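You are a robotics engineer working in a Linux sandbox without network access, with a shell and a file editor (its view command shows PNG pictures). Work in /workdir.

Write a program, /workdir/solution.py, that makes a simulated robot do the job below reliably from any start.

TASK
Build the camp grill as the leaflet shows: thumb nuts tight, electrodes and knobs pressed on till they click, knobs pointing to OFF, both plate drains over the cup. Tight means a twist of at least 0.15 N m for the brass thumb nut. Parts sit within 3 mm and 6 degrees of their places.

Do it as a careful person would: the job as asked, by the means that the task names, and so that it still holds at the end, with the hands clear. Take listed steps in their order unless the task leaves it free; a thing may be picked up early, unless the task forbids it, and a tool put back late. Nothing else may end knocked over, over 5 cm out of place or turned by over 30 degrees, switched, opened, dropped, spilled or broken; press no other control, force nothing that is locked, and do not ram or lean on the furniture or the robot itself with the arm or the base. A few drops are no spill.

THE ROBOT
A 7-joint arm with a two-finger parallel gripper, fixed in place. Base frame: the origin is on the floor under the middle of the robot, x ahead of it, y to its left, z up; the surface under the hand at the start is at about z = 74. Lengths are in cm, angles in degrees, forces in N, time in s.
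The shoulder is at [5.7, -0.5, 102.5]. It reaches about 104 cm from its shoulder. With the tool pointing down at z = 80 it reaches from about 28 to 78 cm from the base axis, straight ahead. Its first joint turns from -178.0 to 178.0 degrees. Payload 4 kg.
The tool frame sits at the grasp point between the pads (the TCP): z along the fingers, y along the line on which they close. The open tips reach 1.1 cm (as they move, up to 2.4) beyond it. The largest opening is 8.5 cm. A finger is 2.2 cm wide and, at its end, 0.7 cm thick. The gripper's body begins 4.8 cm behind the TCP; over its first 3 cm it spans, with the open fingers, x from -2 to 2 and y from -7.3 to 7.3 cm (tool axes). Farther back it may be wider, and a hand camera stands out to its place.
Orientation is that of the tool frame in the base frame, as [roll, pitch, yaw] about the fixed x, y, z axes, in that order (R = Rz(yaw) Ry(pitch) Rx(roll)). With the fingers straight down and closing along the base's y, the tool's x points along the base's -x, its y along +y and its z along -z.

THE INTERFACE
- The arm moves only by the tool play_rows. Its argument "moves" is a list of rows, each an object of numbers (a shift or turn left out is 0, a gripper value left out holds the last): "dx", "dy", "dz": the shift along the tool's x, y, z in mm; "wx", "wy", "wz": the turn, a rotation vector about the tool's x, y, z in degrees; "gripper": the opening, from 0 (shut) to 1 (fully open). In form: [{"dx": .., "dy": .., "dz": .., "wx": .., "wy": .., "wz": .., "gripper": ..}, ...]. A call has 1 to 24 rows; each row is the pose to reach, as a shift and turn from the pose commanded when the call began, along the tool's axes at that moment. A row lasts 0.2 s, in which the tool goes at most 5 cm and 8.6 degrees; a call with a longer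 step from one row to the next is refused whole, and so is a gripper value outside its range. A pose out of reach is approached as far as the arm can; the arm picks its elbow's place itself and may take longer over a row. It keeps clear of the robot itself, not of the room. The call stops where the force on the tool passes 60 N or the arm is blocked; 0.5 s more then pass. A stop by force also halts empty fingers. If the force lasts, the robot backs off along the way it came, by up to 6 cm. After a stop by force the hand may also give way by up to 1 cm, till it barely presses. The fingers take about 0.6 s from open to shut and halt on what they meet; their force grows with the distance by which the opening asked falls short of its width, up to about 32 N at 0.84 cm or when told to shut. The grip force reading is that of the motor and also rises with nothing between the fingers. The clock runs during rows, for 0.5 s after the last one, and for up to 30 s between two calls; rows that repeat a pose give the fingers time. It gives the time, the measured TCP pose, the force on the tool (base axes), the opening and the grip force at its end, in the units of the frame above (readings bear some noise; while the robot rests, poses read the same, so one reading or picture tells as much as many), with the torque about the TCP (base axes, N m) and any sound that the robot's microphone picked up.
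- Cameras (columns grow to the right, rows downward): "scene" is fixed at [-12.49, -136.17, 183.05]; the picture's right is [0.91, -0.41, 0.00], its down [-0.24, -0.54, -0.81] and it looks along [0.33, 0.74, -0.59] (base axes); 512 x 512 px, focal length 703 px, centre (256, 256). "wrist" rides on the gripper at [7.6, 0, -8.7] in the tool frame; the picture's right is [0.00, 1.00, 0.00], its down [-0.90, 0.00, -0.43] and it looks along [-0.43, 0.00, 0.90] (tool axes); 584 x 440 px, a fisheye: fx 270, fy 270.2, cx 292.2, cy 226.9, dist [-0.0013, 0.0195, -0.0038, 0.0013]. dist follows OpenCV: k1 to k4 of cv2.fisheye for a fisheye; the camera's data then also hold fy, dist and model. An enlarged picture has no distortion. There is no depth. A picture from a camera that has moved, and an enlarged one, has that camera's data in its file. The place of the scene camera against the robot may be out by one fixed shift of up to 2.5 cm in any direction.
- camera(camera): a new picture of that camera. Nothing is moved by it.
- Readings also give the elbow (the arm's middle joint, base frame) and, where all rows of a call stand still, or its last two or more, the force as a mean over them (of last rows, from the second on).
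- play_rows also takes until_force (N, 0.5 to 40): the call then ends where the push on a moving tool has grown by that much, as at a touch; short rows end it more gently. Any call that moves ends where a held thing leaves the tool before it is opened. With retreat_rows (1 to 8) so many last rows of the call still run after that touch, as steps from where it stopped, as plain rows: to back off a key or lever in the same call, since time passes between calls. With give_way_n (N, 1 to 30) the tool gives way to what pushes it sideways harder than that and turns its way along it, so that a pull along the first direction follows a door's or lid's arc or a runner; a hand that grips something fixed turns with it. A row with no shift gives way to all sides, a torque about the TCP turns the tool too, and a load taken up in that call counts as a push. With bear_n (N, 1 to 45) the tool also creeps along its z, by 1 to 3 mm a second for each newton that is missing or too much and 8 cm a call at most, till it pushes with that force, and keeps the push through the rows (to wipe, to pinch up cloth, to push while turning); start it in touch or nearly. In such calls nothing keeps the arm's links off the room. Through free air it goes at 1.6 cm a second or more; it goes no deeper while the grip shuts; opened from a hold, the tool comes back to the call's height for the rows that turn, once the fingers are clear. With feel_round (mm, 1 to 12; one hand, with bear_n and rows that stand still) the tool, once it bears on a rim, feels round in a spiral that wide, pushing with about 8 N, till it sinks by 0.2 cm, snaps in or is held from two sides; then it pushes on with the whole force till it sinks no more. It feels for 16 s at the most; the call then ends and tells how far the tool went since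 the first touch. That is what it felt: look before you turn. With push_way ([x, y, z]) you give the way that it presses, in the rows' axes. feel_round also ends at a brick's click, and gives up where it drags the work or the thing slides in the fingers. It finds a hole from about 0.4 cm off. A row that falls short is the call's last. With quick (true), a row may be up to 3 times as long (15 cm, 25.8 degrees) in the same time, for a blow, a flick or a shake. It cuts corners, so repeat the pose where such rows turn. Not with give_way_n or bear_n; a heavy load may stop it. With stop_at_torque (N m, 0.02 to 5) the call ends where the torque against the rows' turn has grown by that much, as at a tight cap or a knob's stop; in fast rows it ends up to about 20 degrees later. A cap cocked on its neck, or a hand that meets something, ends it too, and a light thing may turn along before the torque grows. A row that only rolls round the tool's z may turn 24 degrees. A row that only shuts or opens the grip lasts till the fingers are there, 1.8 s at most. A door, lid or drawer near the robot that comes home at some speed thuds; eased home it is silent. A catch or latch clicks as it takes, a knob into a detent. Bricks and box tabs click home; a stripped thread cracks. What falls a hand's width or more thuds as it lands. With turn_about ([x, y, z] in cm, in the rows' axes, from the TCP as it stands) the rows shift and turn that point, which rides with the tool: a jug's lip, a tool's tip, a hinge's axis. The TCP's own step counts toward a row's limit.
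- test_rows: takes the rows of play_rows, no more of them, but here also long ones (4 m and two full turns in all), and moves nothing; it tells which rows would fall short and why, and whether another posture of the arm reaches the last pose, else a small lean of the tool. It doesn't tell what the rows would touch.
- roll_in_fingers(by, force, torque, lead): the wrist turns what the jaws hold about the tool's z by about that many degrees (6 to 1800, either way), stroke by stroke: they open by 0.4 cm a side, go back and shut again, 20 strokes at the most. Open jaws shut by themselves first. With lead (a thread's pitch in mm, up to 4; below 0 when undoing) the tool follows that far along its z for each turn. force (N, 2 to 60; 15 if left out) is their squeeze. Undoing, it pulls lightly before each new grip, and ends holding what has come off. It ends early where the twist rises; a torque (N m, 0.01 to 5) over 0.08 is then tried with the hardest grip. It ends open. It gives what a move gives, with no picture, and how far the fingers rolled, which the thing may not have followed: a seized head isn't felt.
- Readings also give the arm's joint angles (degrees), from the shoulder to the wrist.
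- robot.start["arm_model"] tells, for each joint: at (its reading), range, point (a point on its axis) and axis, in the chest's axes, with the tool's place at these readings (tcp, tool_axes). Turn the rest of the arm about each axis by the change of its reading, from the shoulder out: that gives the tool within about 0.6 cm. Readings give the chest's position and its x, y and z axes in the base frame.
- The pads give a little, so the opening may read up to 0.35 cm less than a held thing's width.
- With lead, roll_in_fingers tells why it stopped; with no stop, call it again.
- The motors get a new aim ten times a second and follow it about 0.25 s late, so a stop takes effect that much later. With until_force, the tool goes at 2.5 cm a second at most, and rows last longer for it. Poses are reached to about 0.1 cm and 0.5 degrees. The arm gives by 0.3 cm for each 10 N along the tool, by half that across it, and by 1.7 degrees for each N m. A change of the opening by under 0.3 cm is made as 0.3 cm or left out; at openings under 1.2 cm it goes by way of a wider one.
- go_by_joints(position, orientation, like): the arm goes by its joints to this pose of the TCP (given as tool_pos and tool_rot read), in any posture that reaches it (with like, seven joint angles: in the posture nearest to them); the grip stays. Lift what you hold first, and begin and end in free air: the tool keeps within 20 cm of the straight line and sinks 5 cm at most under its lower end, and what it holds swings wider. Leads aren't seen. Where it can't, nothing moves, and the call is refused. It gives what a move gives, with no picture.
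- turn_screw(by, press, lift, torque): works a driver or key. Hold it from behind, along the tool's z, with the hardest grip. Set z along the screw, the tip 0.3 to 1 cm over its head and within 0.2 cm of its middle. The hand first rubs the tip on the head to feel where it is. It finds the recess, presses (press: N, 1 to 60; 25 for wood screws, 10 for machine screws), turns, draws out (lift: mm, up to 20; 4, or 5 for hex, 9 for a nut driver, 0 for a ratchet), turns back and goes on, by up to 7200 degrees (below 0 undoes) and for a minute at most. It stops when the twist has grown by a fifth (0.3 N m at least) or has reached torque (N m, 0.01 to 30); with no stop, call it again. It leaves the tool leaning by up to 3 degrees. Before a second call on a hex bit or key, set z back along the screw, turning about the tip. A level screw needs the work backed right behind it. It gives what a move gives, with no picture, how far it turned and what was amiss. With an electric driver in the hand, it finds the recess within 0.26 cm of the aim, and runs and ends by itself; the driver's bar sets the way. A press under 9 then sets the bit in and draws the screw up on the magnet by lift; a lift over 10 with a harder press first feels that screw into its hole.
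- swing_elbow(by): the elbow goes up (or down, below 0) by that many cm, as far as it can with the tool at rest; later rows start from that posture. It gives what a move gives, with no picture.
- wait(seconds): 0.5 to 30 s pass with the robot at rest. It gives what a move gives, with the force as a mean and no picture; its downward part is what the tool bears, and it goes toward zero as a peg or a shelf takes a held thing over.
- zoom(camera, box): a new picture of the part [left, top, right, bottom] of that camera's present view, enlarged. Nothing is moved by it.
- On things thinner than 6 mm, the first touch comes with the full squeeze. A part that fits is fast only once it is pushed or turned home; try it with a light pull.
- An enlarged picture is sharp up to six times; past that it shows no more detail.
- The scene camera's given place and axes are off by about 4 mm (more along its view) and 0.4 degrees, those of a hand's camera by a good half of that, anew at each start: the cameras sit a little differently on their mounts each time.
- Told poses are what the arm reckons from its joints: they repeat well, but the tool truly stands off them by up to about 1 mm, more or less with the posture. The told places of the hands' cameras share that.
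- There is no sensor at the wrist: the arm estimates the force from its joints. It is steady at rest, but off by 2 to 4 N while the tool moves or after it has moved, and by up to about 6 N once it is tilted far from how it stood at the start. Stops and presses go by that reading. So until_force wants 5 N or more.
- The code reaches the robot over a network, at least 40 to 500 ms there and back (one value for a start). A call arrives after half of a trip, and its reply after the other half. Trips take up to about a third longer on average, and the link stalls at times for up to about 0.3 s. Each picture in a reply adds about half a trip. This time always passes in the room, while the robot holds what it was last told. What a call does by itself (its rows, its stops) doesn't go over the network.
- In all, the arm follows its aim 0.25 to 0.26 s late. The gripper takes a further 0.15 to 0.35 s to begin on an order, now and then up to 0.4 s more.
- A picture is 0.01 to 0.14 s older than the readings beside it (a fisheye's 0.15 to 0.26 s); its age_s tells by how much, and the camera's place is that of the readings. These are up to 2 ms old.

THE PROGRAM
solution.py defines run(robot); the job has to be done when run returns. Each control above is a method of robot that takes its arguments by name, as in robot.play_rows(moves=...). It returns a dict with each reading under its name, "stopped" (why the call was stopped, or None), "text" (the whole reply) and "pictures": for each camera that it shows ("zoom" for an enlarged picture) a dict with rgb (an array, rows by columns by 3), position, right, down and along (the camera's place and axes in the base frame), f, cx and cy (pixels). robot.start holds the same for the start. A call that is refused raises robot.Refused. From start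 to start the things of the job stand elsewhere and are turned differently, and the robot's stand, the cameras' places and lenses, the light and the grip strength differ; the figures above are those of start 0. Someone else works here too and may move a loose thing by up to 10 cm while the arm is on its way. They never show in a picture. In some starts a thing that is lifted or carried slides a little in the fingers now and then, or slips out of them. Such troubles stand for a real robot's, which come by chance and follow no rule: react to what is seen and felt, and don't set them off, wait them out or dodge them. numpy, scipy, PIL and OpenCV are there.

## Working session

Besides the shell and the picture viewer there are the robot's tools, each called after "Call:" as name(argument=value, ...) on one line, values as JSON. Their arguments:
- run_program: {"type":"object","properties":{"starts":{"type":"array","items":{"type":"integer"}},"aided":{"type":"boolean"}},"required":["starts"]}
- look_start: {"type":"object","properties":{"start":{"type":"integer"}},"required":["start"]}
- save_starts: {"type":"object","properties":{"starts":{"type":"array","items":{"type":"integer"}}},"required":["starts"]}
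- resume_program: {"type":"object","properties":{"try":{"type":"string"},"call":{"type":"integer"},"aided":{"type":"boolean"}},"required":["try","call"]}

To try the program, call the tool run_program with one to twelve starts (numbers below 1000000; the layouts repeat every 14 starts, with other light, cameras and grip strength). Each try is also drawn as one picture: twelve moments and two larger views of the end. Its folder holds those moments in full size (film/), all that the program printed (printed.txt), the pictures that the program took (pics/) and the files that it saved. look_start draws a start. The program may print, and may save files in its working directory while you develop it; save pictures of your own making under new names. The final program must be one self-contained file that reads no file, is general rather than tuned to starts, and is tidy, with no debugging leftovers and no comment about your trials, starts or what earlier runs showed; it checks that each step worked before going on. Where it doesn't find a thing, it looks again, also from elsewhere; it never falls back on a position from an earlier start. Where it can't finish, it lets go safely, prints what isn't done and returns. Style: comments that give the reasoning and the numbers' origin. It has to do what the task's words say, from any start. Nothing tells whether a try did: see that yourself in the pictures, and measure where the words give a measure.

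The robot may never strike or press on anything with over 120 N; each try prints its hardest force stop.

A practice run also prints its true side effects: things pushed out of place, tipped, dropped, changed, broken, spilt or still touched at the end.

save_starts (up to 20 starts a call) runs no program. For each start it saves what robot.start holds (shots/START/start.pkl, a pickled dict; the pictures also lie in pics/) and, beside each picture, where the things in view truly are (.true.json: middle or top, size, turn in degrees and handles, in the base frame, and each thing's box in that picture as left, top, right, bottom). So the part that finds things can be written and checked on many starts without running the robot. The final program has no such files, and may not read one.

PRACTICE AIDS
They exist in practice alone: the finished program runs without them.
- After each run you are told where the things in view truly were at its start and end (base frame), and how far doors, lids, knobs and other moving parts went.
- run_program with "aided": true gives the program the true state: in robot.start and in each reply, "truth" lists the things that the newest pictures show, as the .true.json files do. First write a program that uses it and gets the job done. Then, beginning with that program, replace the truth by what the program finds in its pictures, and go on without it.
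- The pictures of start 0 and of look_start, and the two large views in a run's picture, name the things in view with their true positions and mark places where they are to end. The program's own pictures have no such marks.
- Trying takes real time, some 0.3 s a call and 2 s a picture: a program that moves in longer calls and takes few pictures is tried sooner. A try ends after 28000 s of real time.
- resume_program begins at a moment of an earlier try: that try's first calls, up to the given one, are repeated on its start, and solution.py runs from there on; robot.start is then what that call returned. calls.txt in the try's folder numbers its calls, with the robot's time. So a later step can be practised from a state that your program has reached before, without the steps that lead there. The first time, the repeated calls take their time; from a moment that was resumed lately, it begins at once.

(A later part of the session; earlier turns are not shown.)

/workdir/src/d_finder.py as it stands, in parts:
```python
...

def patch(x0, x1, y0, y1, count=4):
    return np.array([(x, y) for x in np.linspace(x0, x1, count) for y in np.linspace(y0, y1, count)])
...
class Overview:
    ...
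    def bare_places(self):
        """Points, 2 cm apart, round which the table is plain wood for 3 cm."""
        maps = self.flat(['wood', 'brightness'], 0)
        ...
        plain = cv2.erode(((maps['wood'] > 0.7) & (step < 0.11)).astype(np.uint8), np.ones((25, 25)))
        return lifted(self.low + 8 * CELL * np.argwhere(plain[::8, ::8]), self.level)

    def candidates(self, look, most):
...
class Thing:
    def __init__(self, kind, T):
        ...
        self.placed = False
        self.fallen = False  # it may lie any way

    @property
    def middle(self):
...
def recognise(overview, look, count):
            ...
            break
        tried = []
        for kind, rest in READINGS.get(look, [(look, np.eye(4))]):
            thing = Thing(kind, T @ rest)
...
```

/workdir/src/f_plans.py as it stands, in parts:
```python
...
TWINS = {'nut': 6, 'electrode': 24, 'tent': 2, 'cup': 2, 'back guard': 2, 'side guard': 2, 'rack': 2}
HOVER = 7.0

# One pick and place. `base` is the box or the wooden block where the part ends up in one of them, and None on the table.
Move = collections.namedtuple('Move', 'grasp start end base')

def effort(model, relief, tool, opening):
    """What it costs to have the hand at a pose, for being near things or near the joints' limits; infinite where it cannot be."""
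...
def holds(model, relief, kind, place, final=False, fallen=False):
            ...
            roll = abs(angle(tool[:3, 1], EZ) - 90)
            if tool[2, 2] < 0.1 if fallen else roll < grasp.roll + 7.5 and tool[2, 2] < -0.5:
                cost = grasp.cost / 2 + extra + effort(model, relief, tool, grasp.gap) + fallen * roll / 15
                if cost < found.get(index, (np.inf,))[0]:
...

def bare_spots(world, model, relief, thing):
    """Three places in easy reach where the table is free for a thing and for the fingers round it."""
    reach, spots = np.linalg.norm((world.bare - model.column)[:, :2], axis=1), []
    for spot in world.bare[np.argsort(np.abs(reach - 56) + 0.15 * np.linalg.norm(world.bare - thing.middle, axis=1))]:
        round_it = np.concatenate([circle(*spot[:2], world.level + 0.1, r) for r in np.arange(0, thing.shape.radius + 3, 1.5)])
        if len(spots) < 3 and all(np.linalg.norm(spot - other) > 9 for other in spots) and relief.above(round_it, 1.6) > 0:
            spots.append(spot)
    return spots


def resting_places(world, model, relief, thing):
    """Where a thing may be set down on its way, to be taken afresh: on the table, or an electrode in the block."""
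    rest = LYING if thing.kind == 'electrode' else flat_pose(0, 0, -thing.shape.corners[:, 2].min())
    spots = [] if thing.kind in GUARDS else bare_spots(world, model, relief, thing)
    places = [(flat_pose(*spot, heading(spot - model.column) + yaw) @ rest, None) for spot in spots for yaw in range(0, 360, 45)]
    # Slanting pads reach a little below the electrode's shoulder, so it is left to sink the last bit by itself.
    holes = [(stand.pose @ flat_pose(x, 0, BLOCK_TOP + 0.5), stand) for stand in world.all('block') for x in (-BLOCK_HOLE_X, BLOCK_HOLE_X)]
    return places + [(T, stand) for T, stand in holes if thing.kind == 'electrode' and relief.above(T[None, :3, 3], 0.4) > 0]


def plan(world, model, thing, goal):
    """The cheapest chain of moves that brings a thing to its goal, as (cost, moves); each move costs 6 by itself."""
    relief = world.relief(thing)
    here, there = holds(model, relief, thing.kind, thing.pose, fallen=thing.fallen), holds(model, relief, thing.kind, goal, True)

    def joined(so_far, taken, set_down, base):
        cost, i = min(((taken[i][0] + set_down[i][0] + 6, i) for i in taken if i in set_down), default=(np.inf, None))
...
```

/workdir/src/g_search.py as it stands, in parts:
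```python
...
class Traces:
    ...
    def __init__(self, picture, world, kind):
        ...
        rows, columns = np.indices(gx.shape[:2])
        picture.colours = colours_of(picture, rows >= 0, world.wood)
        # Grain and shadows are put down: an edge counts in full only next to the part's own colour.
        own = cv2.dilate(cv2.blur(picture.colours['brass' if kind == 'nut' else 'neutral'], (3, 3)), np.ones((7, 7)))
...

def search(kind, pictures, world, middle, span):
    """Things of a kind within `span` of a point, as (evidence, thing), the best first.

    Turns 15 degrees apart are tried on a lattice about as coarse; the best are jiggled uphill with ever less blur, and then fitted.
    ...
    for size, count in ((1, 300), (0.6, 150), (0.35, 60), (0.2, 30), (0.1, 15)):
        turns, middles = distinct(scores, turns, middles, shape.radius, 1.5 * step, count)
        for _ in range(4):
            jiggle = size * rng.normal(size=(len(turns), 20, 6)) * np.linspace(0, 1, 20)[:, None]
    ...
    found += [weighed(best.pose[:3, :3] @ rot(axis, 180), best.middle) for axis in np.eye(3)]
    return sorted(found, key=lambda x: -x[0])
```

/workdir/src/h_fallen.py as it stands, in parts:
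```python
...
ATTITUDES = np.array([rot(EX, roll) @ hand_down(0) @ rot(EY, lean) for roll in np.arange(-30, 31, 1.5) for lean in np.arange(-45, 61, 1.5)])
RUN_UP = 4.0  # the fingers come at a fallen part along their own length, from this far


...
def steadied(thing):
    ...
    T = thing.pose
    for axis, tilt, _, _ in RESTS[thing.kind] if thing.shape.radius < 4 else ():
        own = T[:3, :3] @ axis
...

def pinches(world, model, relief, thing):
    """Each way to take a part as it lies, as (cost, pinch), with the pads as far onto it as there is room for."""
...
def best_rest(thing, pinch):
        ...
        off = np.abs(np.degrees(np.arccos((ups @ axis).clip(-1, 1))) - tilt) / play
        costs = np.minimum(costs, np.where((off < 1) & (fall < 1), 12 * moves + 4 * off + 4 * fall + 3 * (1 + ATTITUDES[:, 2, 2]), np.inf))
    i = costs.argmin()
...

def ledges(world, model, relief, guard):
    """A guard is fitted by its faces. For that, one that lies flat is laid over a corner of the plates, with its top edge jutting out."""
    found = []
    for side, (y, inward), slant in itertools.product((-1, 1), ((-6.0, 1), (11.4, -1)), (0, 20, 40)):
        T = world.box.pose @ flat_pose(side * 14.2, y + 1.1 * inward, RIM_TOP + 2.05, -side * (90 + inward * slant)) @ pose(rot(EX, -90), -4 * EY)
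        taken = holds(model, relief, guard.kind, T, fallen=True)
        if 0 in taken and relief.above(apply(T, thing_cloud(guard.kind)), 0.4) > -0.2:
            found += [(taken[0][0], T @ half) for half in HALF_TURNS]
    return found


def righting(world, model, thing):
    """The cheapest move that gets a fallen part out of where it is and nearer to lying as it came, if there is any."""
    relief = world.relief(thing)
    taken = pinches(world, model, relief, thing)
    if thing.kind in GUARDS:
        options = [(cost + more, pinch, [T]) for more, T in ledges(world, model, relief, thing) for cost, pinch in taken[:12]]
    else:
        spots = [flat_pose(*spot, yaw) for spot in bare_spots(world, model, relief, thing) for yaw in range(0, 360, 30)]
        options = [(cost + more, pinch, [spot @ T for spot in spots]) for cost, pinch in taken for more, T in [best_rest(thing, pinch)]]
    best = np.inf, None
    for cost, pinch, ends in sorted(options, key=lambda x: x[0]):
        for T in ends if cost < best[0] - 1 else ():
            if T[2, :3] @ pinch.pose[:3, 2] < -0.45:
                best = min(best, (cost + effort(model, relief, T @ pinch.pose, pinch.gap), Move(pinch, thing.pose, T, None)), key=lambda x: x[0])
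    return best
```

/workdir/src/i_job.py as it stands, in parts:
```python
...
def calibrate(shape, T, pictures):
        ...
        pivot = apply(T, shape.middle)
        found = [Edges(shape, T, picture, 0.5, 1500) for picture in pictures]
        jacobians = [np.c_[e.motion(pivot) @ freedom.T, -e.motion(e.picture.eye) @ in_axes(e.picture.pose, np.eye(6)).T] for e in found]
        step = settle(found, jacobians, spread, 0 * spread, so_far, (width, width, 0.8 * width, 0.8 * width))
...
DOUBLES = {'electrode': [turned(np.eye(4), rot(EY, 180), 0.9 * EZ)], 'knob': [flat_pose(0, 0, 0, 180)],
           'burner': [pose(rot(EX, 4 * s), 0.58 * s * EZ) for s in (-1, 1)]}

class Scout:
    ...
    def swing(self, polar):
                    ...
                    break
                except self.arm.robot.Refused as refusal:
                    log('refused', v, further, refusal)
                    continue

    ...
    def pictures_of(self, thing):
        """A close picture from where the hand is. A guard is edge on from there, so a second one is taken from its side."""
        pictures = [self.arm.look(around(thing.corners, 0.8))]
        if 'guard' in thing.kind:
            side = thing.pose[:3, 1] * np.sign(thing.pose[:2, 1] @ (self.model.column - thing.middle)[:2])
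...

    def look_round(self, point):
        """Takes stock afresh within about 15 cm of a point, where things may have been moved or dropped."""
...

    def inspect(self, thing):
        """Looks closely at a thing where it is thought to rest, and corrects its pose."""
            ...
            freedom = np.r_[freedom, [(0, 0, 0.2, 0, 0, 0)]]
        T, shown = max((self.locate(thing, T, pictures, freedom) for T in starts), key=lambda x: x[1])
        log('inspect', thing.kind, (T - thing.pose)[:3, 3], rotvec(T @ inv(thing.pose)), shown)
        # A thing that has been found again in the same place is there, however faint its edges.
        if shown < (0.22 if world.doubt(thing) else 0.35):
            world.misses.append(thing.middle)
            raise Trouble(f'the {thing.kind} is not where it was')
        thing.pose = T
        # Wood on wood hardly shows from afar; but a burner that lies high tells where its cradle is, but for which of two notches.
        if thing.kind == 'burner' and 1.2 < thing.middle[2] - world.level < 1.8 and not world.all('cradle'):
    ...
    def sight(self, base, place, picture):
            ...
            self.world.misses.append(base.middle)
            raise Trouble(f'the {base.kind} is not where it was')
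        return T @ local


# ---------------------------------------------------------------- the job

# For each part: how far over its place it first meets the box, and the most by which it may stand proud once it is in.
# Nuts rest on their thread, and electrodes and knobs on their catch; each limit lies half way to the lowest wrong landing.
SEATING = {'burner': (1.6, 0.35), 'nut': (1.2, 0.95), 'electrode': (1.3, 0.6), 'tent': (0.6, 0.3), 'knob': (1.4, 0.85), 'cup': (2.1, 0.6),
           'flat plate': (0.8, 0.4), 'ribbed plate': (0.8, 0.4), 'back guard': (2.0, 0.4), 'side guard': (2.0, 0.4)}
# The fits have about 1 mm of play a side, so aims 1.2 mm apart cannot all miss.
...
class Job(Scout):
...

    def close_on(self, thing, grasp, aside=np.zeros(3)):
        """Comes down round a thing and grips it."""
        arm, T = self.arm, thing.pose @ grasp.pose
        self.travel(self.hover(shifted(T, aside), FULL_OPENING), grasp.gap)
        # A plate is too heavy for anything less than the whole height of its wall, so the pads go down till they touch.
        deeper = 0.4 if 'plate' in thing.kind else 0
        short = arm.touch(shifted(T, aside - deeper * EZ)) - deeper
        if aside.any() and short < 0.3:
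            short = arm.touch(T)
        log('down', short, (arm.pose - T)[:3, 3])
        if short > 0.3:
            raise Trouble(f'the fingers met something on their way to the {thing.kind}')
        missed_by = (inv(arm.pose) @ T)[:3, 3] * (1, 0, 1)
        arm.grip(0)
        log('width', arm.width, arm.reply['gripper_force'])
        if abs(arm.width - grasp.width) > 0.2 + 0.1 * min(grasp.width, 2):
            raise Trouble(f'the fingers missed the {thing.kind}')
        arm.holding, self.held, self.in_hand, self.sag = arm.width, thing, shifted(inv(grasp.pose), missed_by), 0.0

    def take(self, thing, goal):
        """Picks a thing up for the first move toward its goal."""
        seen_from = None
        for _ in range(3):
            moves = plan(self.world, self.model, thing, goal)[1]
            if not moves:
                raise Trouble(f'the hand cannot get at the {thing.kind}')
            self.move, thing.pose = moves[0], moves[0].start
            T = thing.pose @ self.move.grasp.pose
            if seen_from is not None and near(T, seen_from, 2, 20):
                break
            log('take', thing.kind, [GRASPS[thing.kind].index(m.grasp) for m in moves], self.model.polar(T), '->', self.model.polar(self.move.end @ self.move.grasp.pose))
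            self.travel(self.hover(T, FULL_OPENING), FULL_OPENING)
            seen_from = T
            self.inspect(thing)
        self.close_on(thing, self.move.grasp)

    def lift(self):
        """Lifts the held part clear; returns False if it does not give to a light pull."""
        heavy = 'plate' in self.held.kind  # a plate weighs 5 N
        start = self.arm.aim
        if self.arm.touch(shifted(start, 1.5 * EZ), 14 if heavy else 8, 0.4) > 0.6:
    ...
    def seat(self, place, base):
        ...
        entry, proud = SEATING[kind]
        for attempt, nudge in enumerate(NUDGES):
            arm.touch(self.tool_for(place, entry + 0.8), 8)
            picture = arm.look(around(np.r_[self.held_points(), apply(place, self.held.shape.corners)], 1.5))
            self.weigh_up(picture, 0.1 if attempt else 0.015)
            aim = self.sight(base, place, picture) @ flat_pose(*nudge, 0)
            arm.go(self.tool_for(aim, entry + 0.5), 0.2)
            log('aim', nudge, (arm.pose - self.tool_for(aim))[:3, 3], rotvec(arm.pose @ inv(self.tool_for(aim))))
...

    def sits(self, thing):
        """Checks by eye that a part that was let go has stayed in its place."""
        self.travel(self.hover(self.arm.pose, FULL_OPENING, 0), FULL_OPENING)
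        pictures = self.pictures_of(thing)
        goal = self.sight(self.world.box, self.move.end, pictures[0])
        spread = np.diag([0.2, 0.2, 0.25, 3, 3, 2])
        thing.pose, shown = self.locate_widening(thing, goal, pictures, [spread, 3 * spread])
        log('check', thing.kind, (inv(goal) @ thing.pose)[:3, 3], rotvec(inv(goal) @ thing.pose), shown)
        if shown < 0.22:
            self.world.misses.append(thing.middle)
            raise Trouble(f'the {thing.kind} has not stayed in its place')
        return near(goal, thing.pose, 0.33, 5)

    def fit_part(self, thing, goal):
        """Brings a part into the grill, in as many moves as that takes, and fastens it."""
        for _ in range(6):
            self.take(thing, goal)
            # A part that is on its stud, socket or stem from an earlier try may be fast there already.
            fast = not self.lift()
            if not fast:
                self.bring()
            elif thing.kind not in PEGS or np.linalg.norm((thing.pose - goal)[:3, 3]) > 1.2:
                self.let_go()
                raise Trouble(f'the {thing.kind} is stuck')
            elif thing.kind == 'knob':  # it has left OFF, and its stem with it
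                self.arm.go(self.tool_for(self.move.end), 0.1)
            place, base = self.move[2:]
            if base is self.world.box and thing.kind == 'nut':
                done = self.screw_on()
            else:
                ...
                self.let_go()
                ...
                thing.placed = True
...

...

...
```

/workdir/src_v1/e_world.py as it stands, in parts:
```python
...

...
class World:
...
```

View /workdir/pics/maps.jpg

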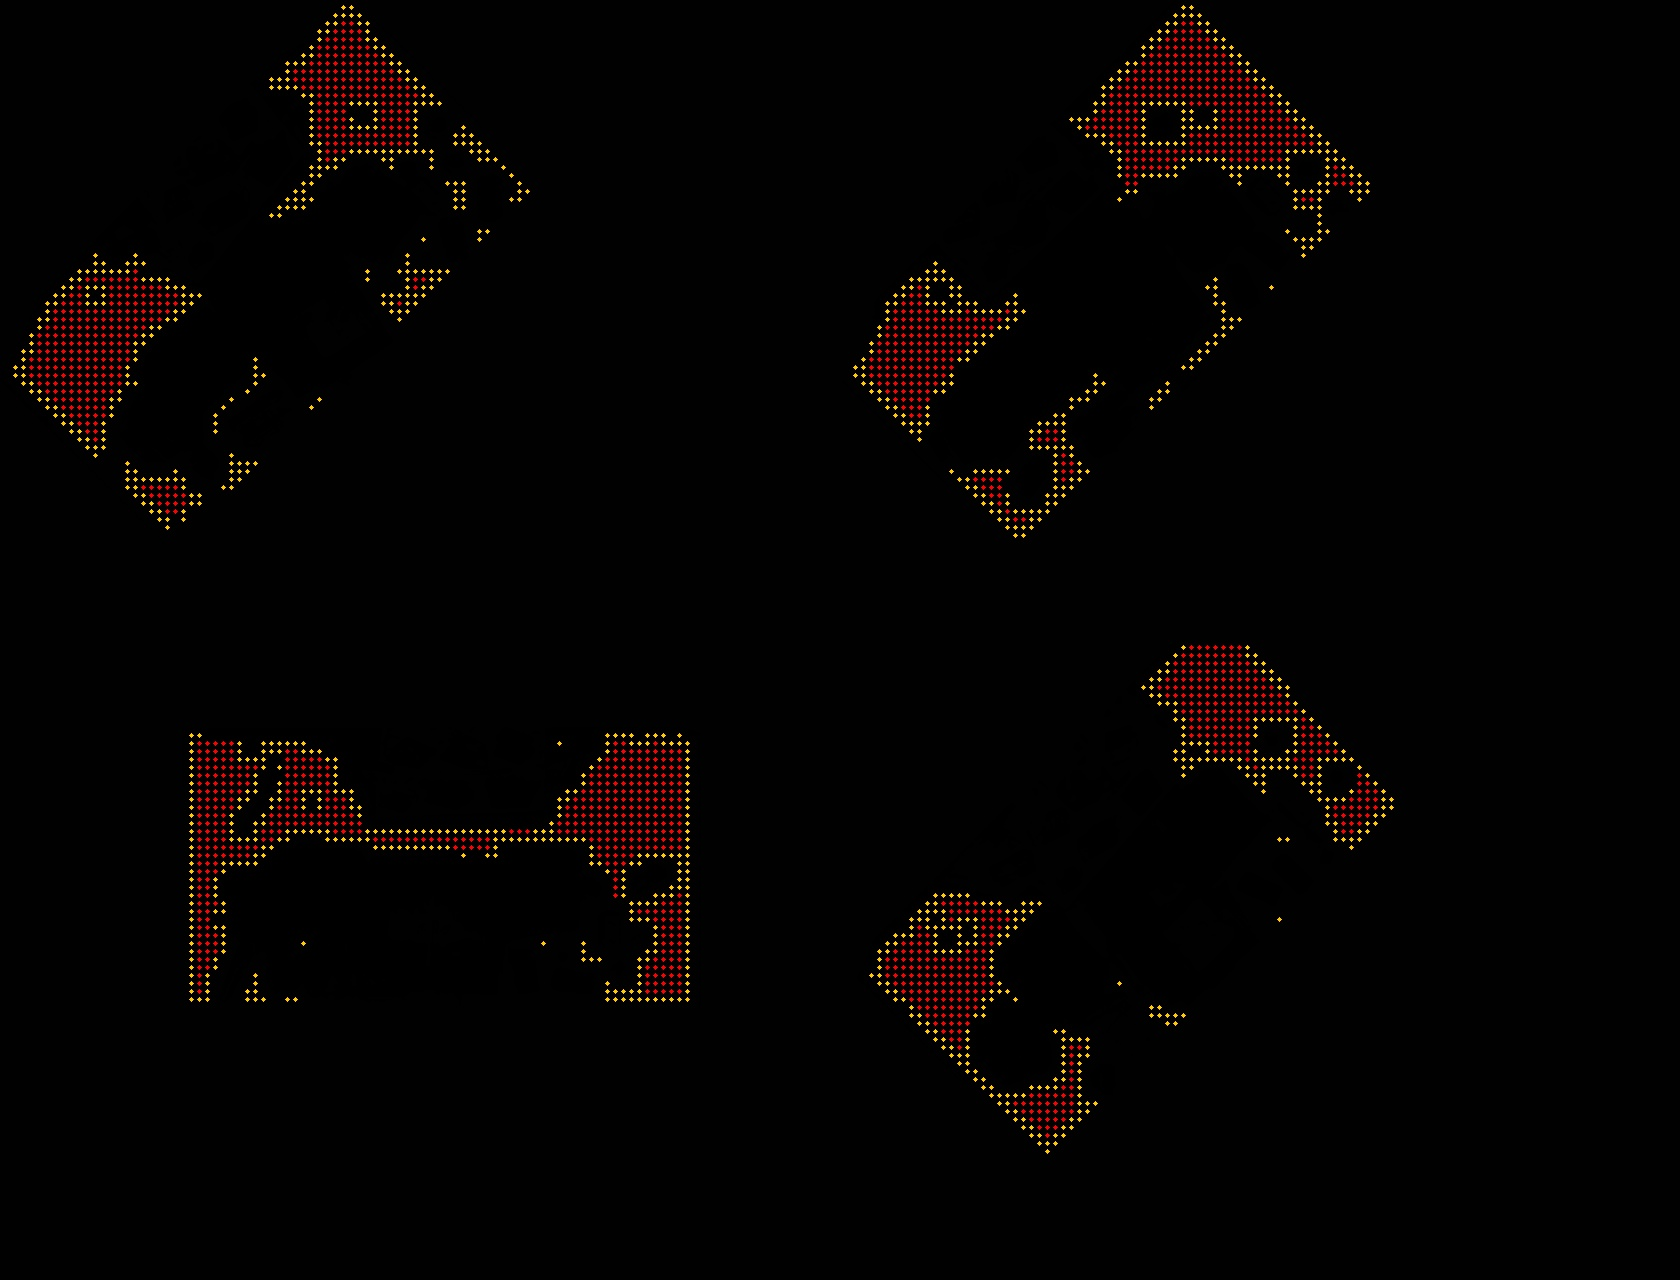

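```bash
cd /workdir && cp -r src src_v2 && cat > e1.py <<'E'
from edit import *
sub('src/d_finder.py',
('''        """Points, 2 cm apart, round which the table is plain wood for 3 cm."""''',
 '''        """Points 2 cm apart that are surely on the table, and for each whether it is plain wood for 3 cm round."""'''),
('''        return lifted(self.low + 8 * CELL * np.argwhere(plain[::8, ::8]), self.level)
''','''        inside = cv2.fillConvexPoly(0 * plain, cv2.convexHull(cv2.findNonZero(plain)), 1)[::8, ::8] > 0
        return lifted(self.low + 8 * CELL * np.argwhere(inside), self.level), plain[::8, ::8][inside] > 0
'''),
('''        self.fallen = False  # it may lie any way
''','''        self.fallen = False  # it may lie any way
        self.mishaps = 0
'''))
sub('src/e_world.py',
('self.bare = overview.bare_places()','self.bare, self.plain = overview.bare_places()'))
sub('src/f_plans.py',
('''HOVER = 7.0
''','''HOVER = 7.0
RUN_UP = 4.0  # the fingers come at a fallen part along their own length, from this far
'''),
('''            if tool[2, 2] < 0.1 if fallen else roll < grasp.roll + 7.5 and tool[2, 2] < -0.5:
''','''            if tool[2, 2] < 0.1 and relief.room(backed(tool), grasp.gap) is not None if fallen else roll < grasp.roll + 7.5 and tool[2, 2] < -0.5:
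'''),
('''def effort(model,''','''def backed(tool):
    return shifted(tool, -RUN_UP * tool[:3, 2])


def effort(model,'''))
between('src/f_plans.py','def bare_spots(','def plan(','''def bare_spots(world, model, relief, thing):
    """Four places in easy reach with room for the fingers, preferably where the table was seen to be free of unlisted things."""
    reach, spots = np.linalg.norm((world.bare - model.column)[:, :2], axis=1), []
    disc = np.concatenate([circle(0, 0, 0.1, r) for r in np.arange(0, min(thing.shape.radius, 3.5) + 3, 1.5)])
    for spot in world.bare[np.argsort(np.abs(reach - 56) + 0.15 * np.linalg.norm(world.bare - thing.middle, axis=1) + 10 * ~world.plain)]:
        if len(spots) < 4 and all(np.linalg.norm(spot - other) > 9 for other in spots) and relief.above(spot + disc, 1.6) > 0:
            spots.append(spot)
    return spots


def fits_in(relief, kind, T, margin=0.8):
    return relief.above(apply(T, thing_cloud(kind)), margin) > -0.2


def resting_places(world, model, relief, thing):
    """Where a thing may be set down on its way, to be taken afresh: on the table, or an electrode in the block."""
    rest = LYING if thing.kind == 'electrode' else flat_pose(0, 0, -thing.shape.corners[:, 2].min())
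    spots = [] if thing.kind in GUARDS else bare_spots(world, model, relief, thing)
    places = [flat_pose(*spot, heading(spot - model.column) + yaw) @ rest for spot in spots for yaw in range(0, 360, 45)]
    # Slanting pads reach a little below the electrode's shoulder, so it is left to sink the last bit by itself.
    holes = [(stand.pose @ flat_pose(x, 0, BLOCK_TOP + 0.5), stand) for stand in world.all('block') for x in (-BLOCK_HOLE_X, BLOCK_HOLE_X)]
    return [(T, None) for T in places if fits_in(relief, thing.kind, T, 1.6)] + \\
        [(T, stand) for T, stand in holes if thing.kind == 'electrode' and relief.above(T[None, :3, 3], 0.4) > 0]


''')
sub('src/h_fallen.py',
('''RUN_UP = 4.0  # the fingers come at a fallen part along their own length, from this far
''','''MOVE_COST = 20
'''),
('''    for axis, tilt, _, _ in RESTS[thing.kind] if thing.shape.radius < 4 else ():''','''    for axis, tilt, _, _ in RESTS[thing.kind] if thing.shape.radius < 4 else ():'''),
('12 * moves + 4 * off','MOVE_COST * moves + 4 * off'))
between('src/h_fallen.py','def pinches(','@functools.lru_cache(16)\ndef hand_depths','''def pinches(relief, thing, in_reach):
    """Each way to take a part as it lies, as (cost, pinch), with the pads as far onto it as there is room for."""
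    # Rubber pads still hold a round part when they stop an eighth of its width short of its middle.
    fits = sorted(itertools.product((0.9, 0.6, 0.3, 0.1, -0.12), (0, -0.5, 0.5), (0.9, 0.5)), key=lambda x: 2 * abs(x[1]) - 3 * x[0] - 3 * x[2])

    def clear(pinch):
        tool, points = thing.pose @ pinch.pose, np.r_[finger_cloud(pinch.gap), WRIST_CLOUD]
        return relief.above(apply(tool, finger_cloud(round(pinch.width, 1))), 0.0) > 0.03 and \\
            all(relief.room(T, pinch.gap) is not None for T in (tool, backed(tool))) and \\
            all(thing.shape.gap(apply(pinch.pose, points - back * EZ)).min() > 0.12 for back in np.linspace(0, RUN_UP, 4))

    for (point, axis, width, extra), side in itertools.product(PINCHES.get(thing.kind, ()), (-1, 1)):
        y = side * thing.pose[:3, :3] @ unit(axis)
        down = unit(y[2] * y - EZ)
        for z in [rot(y, lean) @ down for lean in np.arange(-45, 61, 7.5)] if abs(y[2]) < 0.7 else ():
            R = np.c_[np.cross(y, z), y, z]
            for depth, aside, slack in fits if in_reach(pose(R, thing.middle - tip(width) * z)) else ():
                depth *= min(width, 4) if depth < 0 else 1
                pinch = Pinch(inv(thing.pose) @ pose(R, apply(thing.pose, point) + R @ (aside, 0, depth - tip(width))), width, slack)
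                if (depth > 0 or 1 < width < 5) and clear(pinch):
                    yield extra + 2 * abs(aside) + 3 * (1.8 - depth - slack) + 20 * max(0, -depth) + 6 * abs(y[2]) + angle(z, -EZ) / 30, pinch
                    break


''')
between('src/h_fallen.py','def ledges(',None,'''def ledges(world, model, relief, guard):
    """A guard is fitted by its faces. For that, one that lies flat is laid over a corner of the plates, with its top edge jutting out."""
    found = []
    for side, (y, inward), slant in itertools.product((-1, 1), ((-6.0, 1), (11.4, -1)), (0, 20, 40)):
        T = world.box.pose @ flat_pose(side * 14.2, y + 1.1 * inward, RIM_TOP + 2.05, -side * (90 + inward * slant)) @ pose(rot(EX, -90), -4 * EY)
        taken = holds(model, relief, guard.kind, T, fallen=True)
        if 0 in taken and fits_in(relief, guard.kind, T, 0.4):
            found += [(taken[0][0], T @ half) for half in HALF_TURNS]
    return found


def righting(world, model, thing):
    """A move that gets a fallen part out of where it is and nearer to lying as it came, in a list that is empty if there is none."""
    relief, rng = world.relief(thing), np.random.default_rng(thing.mishaps)
    # After a mishap the costs are shuffled a little, so that the same pinch is not tried over and over.
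    taken = sorted(((cost + effort(model, relief, thing.pose @ pinch.pose, pinch.gap) + 2 * thing.mishaps * rng.random(), pinch)
                    for cost, pinch in pinches(relief, thing, lambda tool: model.ease(tool) > 0)), key=lambda x: x[0])
    if thing.kind in GUARDS:
        options = [(cost + more, pinch, [T]) for more, T in ledges(world, model, relief, thing) for cost, pinch in taken[:12]]
    else:
        spots = [flat_pose(*spot, yaw) for spot in bare_spots(world, model, relief, thing) for yaw in range(0, 360, 30)]
        options = [(cost + more, pinch, [spot @ T for spot in spots]) for cost, pinch in taken for more, T in [best_rest(thing, pinch)]]
    best = np.inf, None, []
    for cost, pinch, ends in sorted(options, key=lambda x: x[0]):
        if cost < best[0] - 1:
            ends = [(effort(model, relief, T @ pinch.pose, pinch.gap), T) for T in ends
                    if T[2, :3] @ pinch.pose[:3, 2] < -0.45 and fits_in(relief, thing.kind, T, 0.4)]
            best = min([best] + [(cost + more, pinch, ends) for more, _ in ends], key=lambda x: x[0])
    _, pinch, ends = best
    if not ends:
        return []
    # It is set down facing such that the hand can also take it for the move after that.
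    later, empty = Thing(thing.kind, ends[0][1]), Relief([], world.level)
    nexts = [] if thing.kind in GUARDS or best_rest(thing, pinch)[0] < MOVE_COST else \\
        sorted(((cost + best_rest(later, other)[0], other) for cost, other in pinches(empty, later, lambda tool: True)), key=lambda x: x[0])[:60]
    end = min(ends, key=lambda end: end[0] + min([99] + [cost + effort(model, relief, end[1] @ other.pose, other.gap) for cost, other in nexts]))[1]
    return [Move(pinch, thing.pose, end, None)]


def shove(world, model, thing):
    """For a part that the hand cannot get round: where to press on it with shut fingertips, and the stroke that draws it into the open."""
    relief, whole, rng = world.relief(thing), world.relief(), np.random.default_rng(thing.mishaps)
    points, tips = apply(thing.pose, thing_cloud(thing.kind)), finger_cloud(0.0)
    bearing, presses = heading(thing.middle - model.column), []
    for point, turn, lean in itertools.product(thing.middle + lattice(0.2 * thing.shape.radius, *[0.6 * thing.shape.radius] * 2, 0),
                                               range(-150, 151, 30), (0, 20, 40)):
        R = rot(EZ, bearing) @ rot(EY, -lean) @ hand_down(turn)
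        T = pose(R, point - tip(0) * R[:, 2])
        T = shifted(T, -whole.above(apply(T, tips), 0.0) * EZ)
        if relief.above(apply(T, tips), 0.4) > 0.1 and thing.shape.gap(apply(inv(thing.pose) @ T, tips[tips[:, 2] > 1.5])).min() < 0.3:
            presses.append((np.linalg.norm(point - thing.middle) / thing.shape.radius * 8 + lean / 10 + effort(model, relief, T, 0.0), T))
    presses, strokes = [T for cost, T in sorted(presses, key=lambda x: x[0]) if np.isfinite(cost)], []
    sunk = min(0, relief.above(points, 0.0)) - 0.3
    for far, way in itertools.product((2.5, 5, 8, 12), rng.permutation(12) * 30):
        stages = np.outer(np.arange(0.5, far + 0.1, 0.5), towards(way))
        if world.on_table(thing.middle + stages[-1], -4) and all(relief.above(points + by, 0.0) > sunk for by in stages):
            strokes += itertools.islice(((T, stages[-1]) for T in presses[:40]
                                         if all(np.isfinite(effort(model, relief, shifted(T, by), 0.0)) for by in stages[::-2])), 1)

    def opens_up(by):
        later = Thing(thing.kind, shifted(thing.pose, 0.7 * by))  # it lags behind the fingers
        return any(pinches(relief, later, lambda tool: model.ease(tool) > 0)) or holds(model, relief, thing.kind, later.pose, fallen=True)

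    if not strokes:
        raise Trouble(f'the hand cannot get at the {thing.kind}')
    return next((stroke for stroke in strokes if opens_up(stroke[1])), strokes[-1])
''')
sub('tright.py',("w.bare=(W[0] if isinstance(W,tuple) else W).bare","w.bare,w.plain=W.bare,W.plain"),
("""        c,mv=righting(w,m,th)
        if not mv: out.append('NONE'); break
""","""        mv=righting(w,m,th); c=0
        if not mv:
            try: T,by=shove(w,m,th)
            except Trouble: out.append('NONE'); break
            out.append('shove%.0f'%np.linalg.norm(by)); th.pose=shifted(th.pose,.8*by); th.mishaps+=1; continue
        mv=mv[0]
"""),("[c%.0f w","[%.0s"+"w"),("%(c,mv.grasp","%('',mv.grasp"))
sub('t.py',("w.bare=(W[0] if isinstance(W,tuple) else W).bare","w.bare,w.plain=W.bare,W.plain"))
E
PYTHONPATH=. python3 e1.py && (python3 tfind.py 0 1 2 3 4 5 6 > o1.txt 2>&1 & python3 tfind.py 7 8 9 10 11 12 13 > o2.txt 2>&1; wait); grep -c . o1.txt o2.txt; (timeout 380 python3 tright.py 14_ 16_ > o1.txt 2>&1 & timeout 380 python3 tright.py 19_ 21_ > o2.txt 2>&1; wait); cat o1.txt o2.txt
```

```text
o1.txt:7
o2.txt:7
14_02 burner 46s t154 [w1.8 8/2>60/0 fall-0.0] t90 plan1(9)
14_03 burner 8s t83 [w1.8 35/34>49/30 fall-0.0] t0 plan1(6)
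14_04 knob 4s t90 shove2 t90 [w3.8 11/11>60/0 fall-0.0] t0 plan1(9)
14_05 knob 7s t135 [w3.8 42/37>39/0 fall-0.0] t90 [w3.8 60/0>12/0 fall-0.0] t0 plan1(9)
14_08 cup 7s t90 [w5.6 15/0>15/0 fall-0.0] t90 [w5.6 30/0>60/0 fall-0.0] t0 plan1(9)
14_12 side g 2s t90 shove2 t90 [w8.0 0/0>0/0 fall9.4] t90 plan1(15)
14_13 flat p 0s t44 plan1(16)
16_00 nut 0s t0 plan1(6)
16_02 burner 3s t11 [w1.8 1/1>11/11 fall0.1] t0 plan1(11)
16_03 burner 0s t28 plan1(11)
16_05 knob 7s t90 [w2.8 7/0>0/0 fall0.1] t90 [w3.8 60/1>12/0 fall0.2] t0 plan1(7)
16_06 tent 19s t26 shove2 t26 shove2 t26 shove2 t26 shove2 t26 shove2
16_08 cup 1s t91 [w5.6 31/22>60/0 fall0.1] t0 plan1(8)
16_10 side g 5s t115 shove8 t115 [w8.0 26/25>14/0 fall9.4] t90 plan1(14)
16_11 side g 0s t79 plan1(25)
16_12 flat p 0s t20 plan1(8)
19_00 nut 1s t90 [w2.3 38/2>52/0 fall-0.0] t0 plan2(14)
19_01 nut 1s t90 [w2.3 42/20>52/0 fall-0.0] t0 plan2(14)
19_02 burner 60s t147 [w1.8 3/3>0/0 fall-0.0] t150 [w1.8 45/0>45/0 fall-0.0] t90 plan1(12)
19_03 burner 4s t33 [w1.8 8/3>28/29 fall-0.0] t0 plan1(9)
19_05 knob 1s t0 plan2(16)
19_06 tent 26s t157 [w0.2 37/23>60/0 fall-0.0] t90 [w4.8 30/0>50/0 fall-0.0] t0 plan1(9)
19_07 tent 0s t33 plan1(7)
19_08 cup 0s t0 plan1(10)
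19_09 electr 2s t90 [w1.3 0/0>0/0 fall0.0] t90 plan2(18)
19_10 electr 1s t90 plan2(19)
19_12 side g 1s t86 [w8.0 4/4>6/0 fall9.4] t90 plan1(15)
19_13 flat p 0s t30 plan1(9)
21_00 nut 3s t90 [w2.0 22/0>0/0 fall0.1] t90 [w2.3 39/12>53/0 fall0.1] t0 plan1(6)
21_01 nut 1s t0 [w2.3 0/0>0/0 fall0.1] t0 plan1(6)
21_02 burner 0s t25 plan1(9)
21_03 burner 6s t81 [w1.8 36/33>51/30 fall0.6] t0 plan1(6)
21_04 knob 1s t57 [w3.8 14/12>41/0 fall0.1] t0 plan1(9)
21_06 tent 2s t34 [w4.8 34/34>0/0 fall0.1] t0 plan1(6)
21_07 tent 15s t157 [w0.2 37/23>60/0 fall0.1] t90 plan1(11)
21_09 electr 1s t90 plan2(22)
21_13 flat p 0s t0 plan1(6)
```

```bash
cd /workdir && cat > e2.py <<'E'
from edit import *
sub('src/e_world.py',
('''        self.misses = []  # places where a part was thought to be and was not
''','''        self.misses = []  # places where a part was thought to be and was not
        self.lost = {}  # for each kind, where one of it was last known to be
'''),
('''    def on_table(self''','''    def lose(self, thing):
        self.things.remove(thing)
        self.lost[thing.kind] = thing.middle

    def racked(self):
        return [guard for guard in self.loose(GUARDS) for rack in self.all('rack')
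                if angle(guard.pose[:3, 2], EZ) < 10 and np.linalg.norm((guard.pose - rack.pose)[:3, 3]) < 5]

    def shift(self, base, T):
        """Moves the box with what is fitted to it, or the rack with its guards."""
        riders = self.racked() if base.kind == 'rack' else [thing for thing in self.things if thing.placed and base is self.box]
        for thing in riders + [base]:
            thing.pose = T @ inv(base.pose) @ thing.pose

    def on_table(self'''))
sub('src/g_search.py',
('''def search(kind, pictures, world, middle, span):
    """Things of a kind within `span` of a point, as (evidence, thing), the best first.
''','''def search(kind, pictures, world, middle, span, expected=None):
    """Things of a kind within `span` of a point, as (evidence, thing), the best first; an expected pose wins a close call.
'''),
('''        turns, middles = distinct(scores, turns, middles, shape.radius, 1.5 * step, count)
''','''        turns, middles = distinct(np.where(unlisted(middles), scores, -99), turns, middles, shape.radius, 1.5 * step, count)
'''),
('''    tried = []
    for anchor''','''    alike = np.reshape([thing.middle for thing in world.things if thing.kind.split()[-1] == kind.split()[-1]], (-1, 1, 3))

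    def unlisted(points):
        return (np.linalg.norm(points - alike, axis=-1) > 1.3).all(0)

    tried = []
    for anchor'''),
('''    return sorted(found, key=lambda x: -x[0])
''','''    if expected is not None:
        evidence, thing = weighed(expected[:3, :3], apply(expected, shape.middle))
        found.append((1.15 * evidence, thing))
    return sorted((x for x in found if unlisted(x[1].middle).all()), key=lambda x: -x[0])
'''))
sub('src/h_fallen.py',("RESTS[thing.kind] if thing.shape.radius < 4 else ():","RESTS[thing.kind] if thing.shape.radius < 4 else ():"))
between('src/i_job.py','    def look_round(','    def inspect(','''    def examine(self, thing):
        """Finds how a part lies that may lie any way, from three close pictures; if it is not there, it is struck off."""
        world = self.world
        pictures = self.views(thing.middle, thing.shape.radius + 1.5)
        world.lose(thing)
        evidence, seen = (search(thing.kind, pictures, world, thing.middle, 1.5, thing.pose) or [(0, thing)])[0]
        log('examine', thing.kind, evidence, seen.middle, seen.middle - thing.middle, 'tilt', angle(seen.pose[:3, 2], EZ))
        if evidence < 0.25:  # a part scores 0.3 to 1, by how much of it is hidden
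            world.misses.append(thing.middle)
            raise Trouble(f'the {thing.kind} is not where it was')
        thing.pose = steadied(seen)
        world.things.append(thing)

    def look_round(self, kind, point):
        """The likeliest few places of a part within about 15 cm of a point."""
        point, likely = np.r_[point[:2], self.world.level + 1], []
        for evidence, thing in search(kind, self.views(point, 17), self.world, point, 15):
            log('wide', kind, point[:2], evidence, thing.middle)
            if evidence > 0.15 and self.world.doubt(thing) < 2 and all(np.linalg.norm(thing.middle - other.middle) > 2 for other in likely):
                likely.append(thing)
        return likely[:3]

    def look_over(self, kind, aside):
        """Takes stock of the whole table again, from other places than before; returns what is new of a kind."""
        world, known = self.world, self.world.all(kind)
        self.travel(self.model.from_polar([self.model.polar(self.arm.pose)[0], 46, TABLE + 33, 0, 0, 0]), FULL_OPENING)
        pictures = self.sweep(heading(world.box.middle - self.model.column) + aside)
        self.stand_by()
        world.take_stock(Overview(pictures, *WHOLE_TABLE, world.level, world.wood))
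        new = [thing for thing in world.all(kind) if thing not in known]
        world.things = [thing for thing in world.things if thing not in new]
        return new

    def muster(self, kind):
        """Hunts while a part of this kind is missing: patch by patch, ever further from where it was lost, and twice over the whole table."""
        world = self.world
        patches = [world.lost.get(kind, world.box.middle)]
        distances = np.linalg.norm((world.bare - patches[0])[:, :2], axis=1)
        for i in np.argsort(distances) if world.lacks(kind) else ():
            if np.linalg.norm((patches - world.bare[i])[:, :2], axis=1).min() > min(24, 10 + distances[i] / 4):
                patches.append(world.bare[i])
        looks = [(self.look_round, patch) for patch in patches]
        for look, where in looks[:1] + [(self.look_over, 9)] + looks[1:8] + [(self.look_over, -9)] + looks[8:]:
            for thing in (self.attempt(look, kind, where) or []) if world.lacks(kind) else ():
                if world.lacks(kind):
                    thing.fallen, thing.mishaps = True, world.doubt(thing)
                    world.things.append(thing)
                    self.attempt(self.examine, thing)
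        if world.lacks(kind):
            raise Trouble(f'a {kind} is not to be found')

    def attempt(self, look, *arguments):
        """Takes a look that may come to nothing."""
        try:
            return look(*arguments)
        except (Trouble, self.arm.robot.Refused):
            log('no luck', sys.exc_info()[1])
            return None

    def find_box(self):
        box = self.world.box
        pictures = self.views(box.middle, 22)
        for score, seen in recognise(Overview(pictures, box.middle - 32, box.middle + 32, self.world.level, self.world.wood), 'box', 1):
            log('box again', score, (seen.pose - box.pose)[:3, 3])
            if score > LIKELY['box']:
                self.world.shift(box, fit(box.shape, seen.pose, pictures, on_table(0.3, 1))[0])

''')
sub('src/i_job.py',
('''                except self.arm.robot.Refused as refusal:
                    log('refused', v, further, refusal)
''','''                except self.arm.robot.Refused:
                    log('refused', v, further, sys.exc_info()[1])
'''),
("""           'burner': [pose(rot(EX, 4 * s), 0.58 * s * EZ) for s in (-1, 1)]}""",
 """           'burner': [pose(rot(EX, 4 * s), 0.58 * s * EZ) for s in (-1, 1)],
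           **{kind: [flat_pose(0, 1.23, 0, 180)] for kind in ('flat plate', 'ribbed plate')}}"""),
("""        pictures = [self.arm.look(around(thing.corners, 0.8))]
""","""        pictures = [self.arm.look(around(thing.corners, 1.5 if 'plate' in thing.kind else 0.8))]
"""),
("""        T, shown = max((self.locate(thing, T, pictures, freedom) for T in starts), key=lambda x: x[1])
""","""        fits = [self.locate(thing, T, pictures, freedom) for T in starts]
        # A plate's outline is nearly the same both ways round, so its drain lip has to decide.
        signs = [signs_shown(Thing(thing.kind, T), coloured(pictures, world.wood)) if 'plate' in thing.kind else 1 for T, _ in fits]
        T, shown = fits[np.argmax(np.multiply(signs, [shown for _, shown in fits]))]
        log('fits', [shown for _, shown in fits], signs)
"""),
("""            world.misses.append(thing.middle)
            raise Trouble(f'the {thing.kind} is not where it was')
        thing.pose = T
""","""            world.misses.append(thing.middle)
            raise Trouble(f'the {thing.kind} is not where it was')
        thing.pose = T
"""),
("""            raise Trouble(f'the {base.kind} is not where it was')
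        return T @ local
""","""            raise Trouble(f'the {base.kind} is not where it was')
        if not near(T @ local, place, 0.3, 1):  # more than the arm's own errors: it has been pushed
            self.world.shift(base, T)
        return T @ local
"""),
("""'back guard': (2.0, 0.4), 'side guard': (2.0, 0.4)}""","""'back guard': (2.0, 1.6), 'side guard': (2.0, 1.6)}"""),
("""# Nuts rest on their thread, and electrodes and knobs on their catch; each limit lies half way to the lowest wrong landing.
""","""# Nuts rest on their thread, and electrodes and knobs on their catch; each limit lies half way to the lowest wrong landing.
# A guard that has entered its clips may be askew in the fingers, and rights itself once it is let go.
"""))
between('src/i_job.py','    def close_on(','    def lift(','''    def close_on(self, thing, grasp, aside=np.zeros(3)):
        """Comes down round a thing, or else to one side of it and then in, and grips it."""
        arm, T = self.arm, thing.pose @ grasp.pose
        self.travel(self.hover(shifted(T, aside), FULL_OPENING, HOVER - aside[2]), grasp.gap)
        # A heavy plate needs the whole height of its wall, and a guard's edge is only 3 mm high: there the pads go on till they touch.
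        deeper, way = 0.5 * ('plate' in thing.kind or grasp.width > 7), unit(-aside) if aside.any() else -EZ
        short = arm.touch(shifted(T, aside)) if aside.any() else 0
        if short < 0.3:
            short = arm.touch(shifted(T, deeper * way)) - deeper
        log('down', short, (arm.pose - T)[:3, 3])
        if short > 0.3:
            raise Trouble(f'the fingers met something on their way to the {thing.kind}')
        missed_by = (inv(arm.pose) @ T)[:3, 3] * (1, 0, grasp.width < 7)
        arm.grip(0)
        log('width', arm.width, arm.reply['gripper_force'])
        if abs(arm.width - grasp.width) > min(0.2 + 0.1 * grasp.width, 0.45, 0.7 * grasp.width if arm.width < grasp.width else 1):
            raise Trouble(f'the fingers missed the {thing.kind}')
        arm.holding, self.held, self.in_hand, self.sag = arm.width, thing, shifted(inv(grasp.pose), missed_by), 0.0

    def take(self, thing, goal):
        """Picks a thing up for the first move toward its goal."""
        seen_from = None
        for _ in range(3):
            moves = plan(self.world, self.model, thing, goal)[1]
            if not moves:
                raise Trouble(f'the hand cannot get at the {thing.kind}')
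            self.move, thing.pose = moves[0], moves[0].start
            T = thing.pose @ self.move.grasp.pose
            if seen_from is not None and near(T, seen_from, 2, 20):
                break
            log('take', thing.kind, [GRASPS[thing.kind].index(m.grasp) for m in moves], self.model.polar(T), '->', self.model.polar(self.move.end @ self.move.grasp.pose))
            self.travel(self.hover(T, FULL_OPENING), FULL_OPENING)
            seen_from = T
            self.inspect(thing)
        self.close_on(thing, self.move.grasp)

    def take_fallen(self, thing, goal):
        """Picks up a part that may lie any way; one that the hand cannot get round is first drawn into the open."""
        for _ in range(4):
            self.examine(thing)
            moves = plan(self.world, self.model, thing, goal)[1] or righting(self.world, self.model, thing)
            if moves:
                self.move, thing.pose = moves[0], moves[0].start
                T = thing.pose @ self.move.grasp.pose
                log('take fallen', thing.kind, type(self.move.grasp).__name__, self.move.grasp.width, self.model.polar(T), '->', self.model.polar(self.move.end @ self.move.grasp.pose), 'tilt', angle(self.move.end[:3, 2], EZ))
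                return self.close_on(thing, self.move.grasp, -RUN_UP * T[:3, 2])
            T, stroke = shove(self.world, self.model, thing)
            log('shove', self.model.polar(T), stroke)
            self.travel(self.hover(T, 0.0, 4), 0.0)
            self.arm.touch(shifted(T, -EZ), 8, 0.3)
            short = self.arm.touch(shifted(self.arm.aim, stroke), 9)
            log('shoved', short, brief(self.arm))
            thing.pose, thing.mishaps = shifted(thing.pose, stroke - short * unit(stroke)), thing.mishaps + 1
            self.rise(4)
        raise Trouble(f'the hand cannot get at the {thing.kind}')

''')
sub('src/i_job.py',
("""        for attempt, nudge in enumerate(NUDGES):
            arm.touch(self.tool_for(place, entry + 0.8), 8)
""","""        # Right over its slot, a guard would hide the clips.
        outward = 2.5 * (kind in GUARDS) * place[:3, 1] * np.sign(place[:2, 1] @ (place[:2, 3] - base.middle[:2]))
        for attempt, nudge in enumerate(NUDGES):
            arm.touch(shifted(self.tool_for(place, entry + 0.8), outward), 8)
"""),
("""            aim = self.sight(base, place, picture) @ flat_pose(*nudge, 0)
""","""            place = self.sight(base, place, picture)
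            aim = place @ flat_pose(*nudge, 0)
"""))
between('src/i_job.py','    def sits(',None,'''    def sits(self, thing):
        """Checks by eye that a part that was let go has stayed in its place."""
        self.travel(self.hover(self.arm.pose, FULL_OPENING, 0), FULL_OPENING)
        pictures = self.pictures_of(thing)
        goal = self.sight(self.world.box, self.move.end, pictures[-1])
        spread = np.diag([0.2, 0.2, 0.25, 3, 3, 2])
        thing.pose, shown = self.locate_widening(thing, goal, pictures, [spread, 3 * spread])
        log('check', thing.kind, (inv(goal) @ thing.pose)[:3, 3], rotvec(inv(goal) @ thing.pose), shown)
        if shown < 0.22:
            raise Trouble(f'the {thing.kind} has not stayed in its place')
        # A guard is seen less exactly; but it is either down in both clips, or 2 cm higher at one end at least.
        return near(goal, thing.pose, *((0.6, 7) if thing.kind in GUARDS else (0.33, 5)))

    def fit_part(self, thing, place):
        """Brings a part to its place in the grill, in as many moves as that takes, and fastens it."""
        world = self.world
        for _ in range(8):
            goal = world.box.pose @ place
            (self.take_fallen if thing.fallen else self.take)(thing, goal)
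            # A part that is on its stud, socket or stem from an earlier try may be fast there already.
            fast = not self.lift()
            if not fast:
                self.bring()
            elif thing.kind not in PEGS or np.linalg.norm((thing.pose - goal)[:3, 3]) > 1.2:
                self.let_go()
                raise Trouble(f'the {thing.kind} is stuck')
            elif thing.kind == 'knob':  # it has left OFF, and its stem with it
                self.arm.go(self.tool_for(self.move.end), 0.1)
            end, base = self.move[2:]
            if base is world.box and thing.kind == 'nut':
                done = self.screw_on()
            else:
                done = fast or base is world.box and (thing.kind not in PEGS or self.press_home())
                self.let_go(-RUN_UP * self.arm.pose[:3, 2] * (thing.fallen and base is None))
            thing.pose = shifted(end, (base.pose[2, 3] + BLOCK_TOP - end[2, 3]) * EZ) if base and base.kind == 'block' else end
            thing.fallen &= base is None
            if done and (thing.kind in ('nut', 'electrode') or self.sits(thing)):
                thing.placed = True
                return
        raise Trouble(f'the {thing.kind} will not stay in its place')

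    # ---- the guards' rack

    def slide(self, rack, move):
        """Drags the rack over the table by a cheek, with the guards that stand in it."""
        self.move, rack.pose = move, move.start
        self.travel(self.hover(rack.pose @ move.grasp.pose, FULL_OPENING), FULL_OPENING)
        self.inspect(rack)
        self.way_back = self.way_back or Move(move.grasp, None, rack.pose, None)
        start, back = rack.pose, -0.8 * rack.pose[:3, 1]  # the fingers come down short of the guard, which leans
        self.close_on(rack, move.grasp, back)
        short = self.arm.touch(self.tool_for(move.end, 0.15), 15)
        log('slid', short, brief(self.arm))
        end, rack.pose = self.arm.pose @ self.in_hand, start
        self.world.shift(rack, flat_pose(*end[:2, 3], self.world.level, heading(end[:3, 0])))
        self.let_go(back)
        rack.pose[2, 3] = self.world.level
        if short > 1.5:
            raise Trouble('the rack met something on its way')

    def return_rack(self):
        rack, (grasp, _, home, _) = self.world.all('rack')[0], self.way_back
        self.slide(rack, Move(grasp, min((rack.pose @ T for T in HALF_TURNS), key=lambda T: angle(T[:3, 0], home[:3, 0])), home, None))

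    # ---- the steps, and what to do when one goes wrong

    def free_hand(self):
        """Returns a held part to where it was taken from, or else lowers it onto what is below; then backs off."""
        arm = self.arm
        if arm.holding and self.held:
            try:
                self.move = self.move._replace(end=self.move.start, base=None)
                self.lift()
                self.bring()
            except (Trouble, arm.robot.Refused):
                if arm.holding:
                    arm.touch(shifted(arm.pose, (self.world.level - self.held_points()[:, 2].min()) * EZ))
        if self.held and arm.holding:
            self.let_go()
        elif self.held:
            self.held.pose = arm.pose @ self.in_hand
            if self.held.kind in KIT:
                self.world.lose(self.held)
            self.held = None
        arm.grip(max(arm.width + 0.9, 2.2))
        self.rise(HOVER)
        if abs(arm.reply['joint angles'][2]) > 50:
            self.rise(TABLE + 30 - arm.pose[2, 3])
            self.stand_by()

    def persist(self, kinds, action, *arguments):
        """Carries out an action on parts of these kinds; after a mishap it frees the hand, looks again and starts afresh."""
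        world = self.world
        for tries_left in reversed(range(TRIES)):
            for kind in kinds:
                self.muster(kind)
            self.target, doubt = None, world.doubt(world.box)
            try:
                return action(*arguments)
            except (Trouble, self.arm.robot.Refused):
                log('TROUBLE', sys.exc_info()[1], brief(self.arm))
                if not tries_left:
                    raise
                self.attempt(self.free_hand)
                if self.target:
                    self.target.fallen, self.target.mishaps = True, self.target.mishaps + 1
                if world.doubt(world.box) > doubt:
                    self.attempt(self.find_box)

    def fill_one(self, places):
        """Fits a part to one of these places, and strikes that off."""
        world = self.world
        pairs = pair_up(world, self.model, places)
        # A guard can only be drawn out straight up, so a rack beyond that reach is slid nearer.
        if any(cost >= 99 and thing in world.racked() for cost, thing, _ in pairs) and not any(thing.fallen for _, thing, _ in pairs):
            rack = world.all('rack')[0]
            self.slide(rack, nearer_place(world, self.model, rack, world.racked()))
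            pairs = pair_up(world, self.model, places)

        def rank(pair):
            # A fallen part may be in the way. Else the easiest goes first and makes room for its neighbour; but only the first plate
            # has both side walls free, and the long guard is best carried while the others are not yet up.
            cost, thing, _ = pair
            return not thing.fallen, cost >= 99, thing.kind != 'back guard', -cost if 'plate' in thing.kind else cost

        _, self.target, i = min(pairs, key=rank)
        self.fit_part(self.target, places[i][1])
        del places[i]
''')
sub('src/d_finder.py',
('''def patch(''','''def coloured(pictures, wood):
    for picture in pictures:
        picture.colours = colours_of(picture, True, wood)
    return pictures


def patch('''))
sub('src/g_search.py',
('''        picture.colours = colours_of(picture, rows >= 0, world.wood)
''',''),
('''for picture in pictures]
    step''','''for picture in coloured(pictures, world.wood)]
    step'''))
sub('src/z_run.py',('job.persist(job.fill_one, places)','job.persist(dict(places), job.fill_one, places)'),('job.persist(job.return_rack)','job.persist((), job.return_rack)'),
('            job.free_hand()','            job.attempt(job.free_hand)'))
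E
PYTHONPATH=. python3 e2.py && cat src/z_run.py && python3 -c "import dev"
```

```text
def run(robot):
    job, open_places = Job(robot), {step: list(places) for step, places in STEPS.items()}
    try:
        job.survey()
        for places in open_places.values():
            while places:
                job.persist(dict(places), job.fill_one, places)
        if job.way_back:
            job.persist((), job.return_rack)
        job.rise(12)
        print('The grill is built.')
    except (Trouble, robot.Refused) as trouble:
        print(f'Stopped, as {trouble}. Not done:', '; '.join(step for step, places in open_places.items() if places) or 'rack put back')
        if job.world:
            job.attempt(job.free_hand)
```

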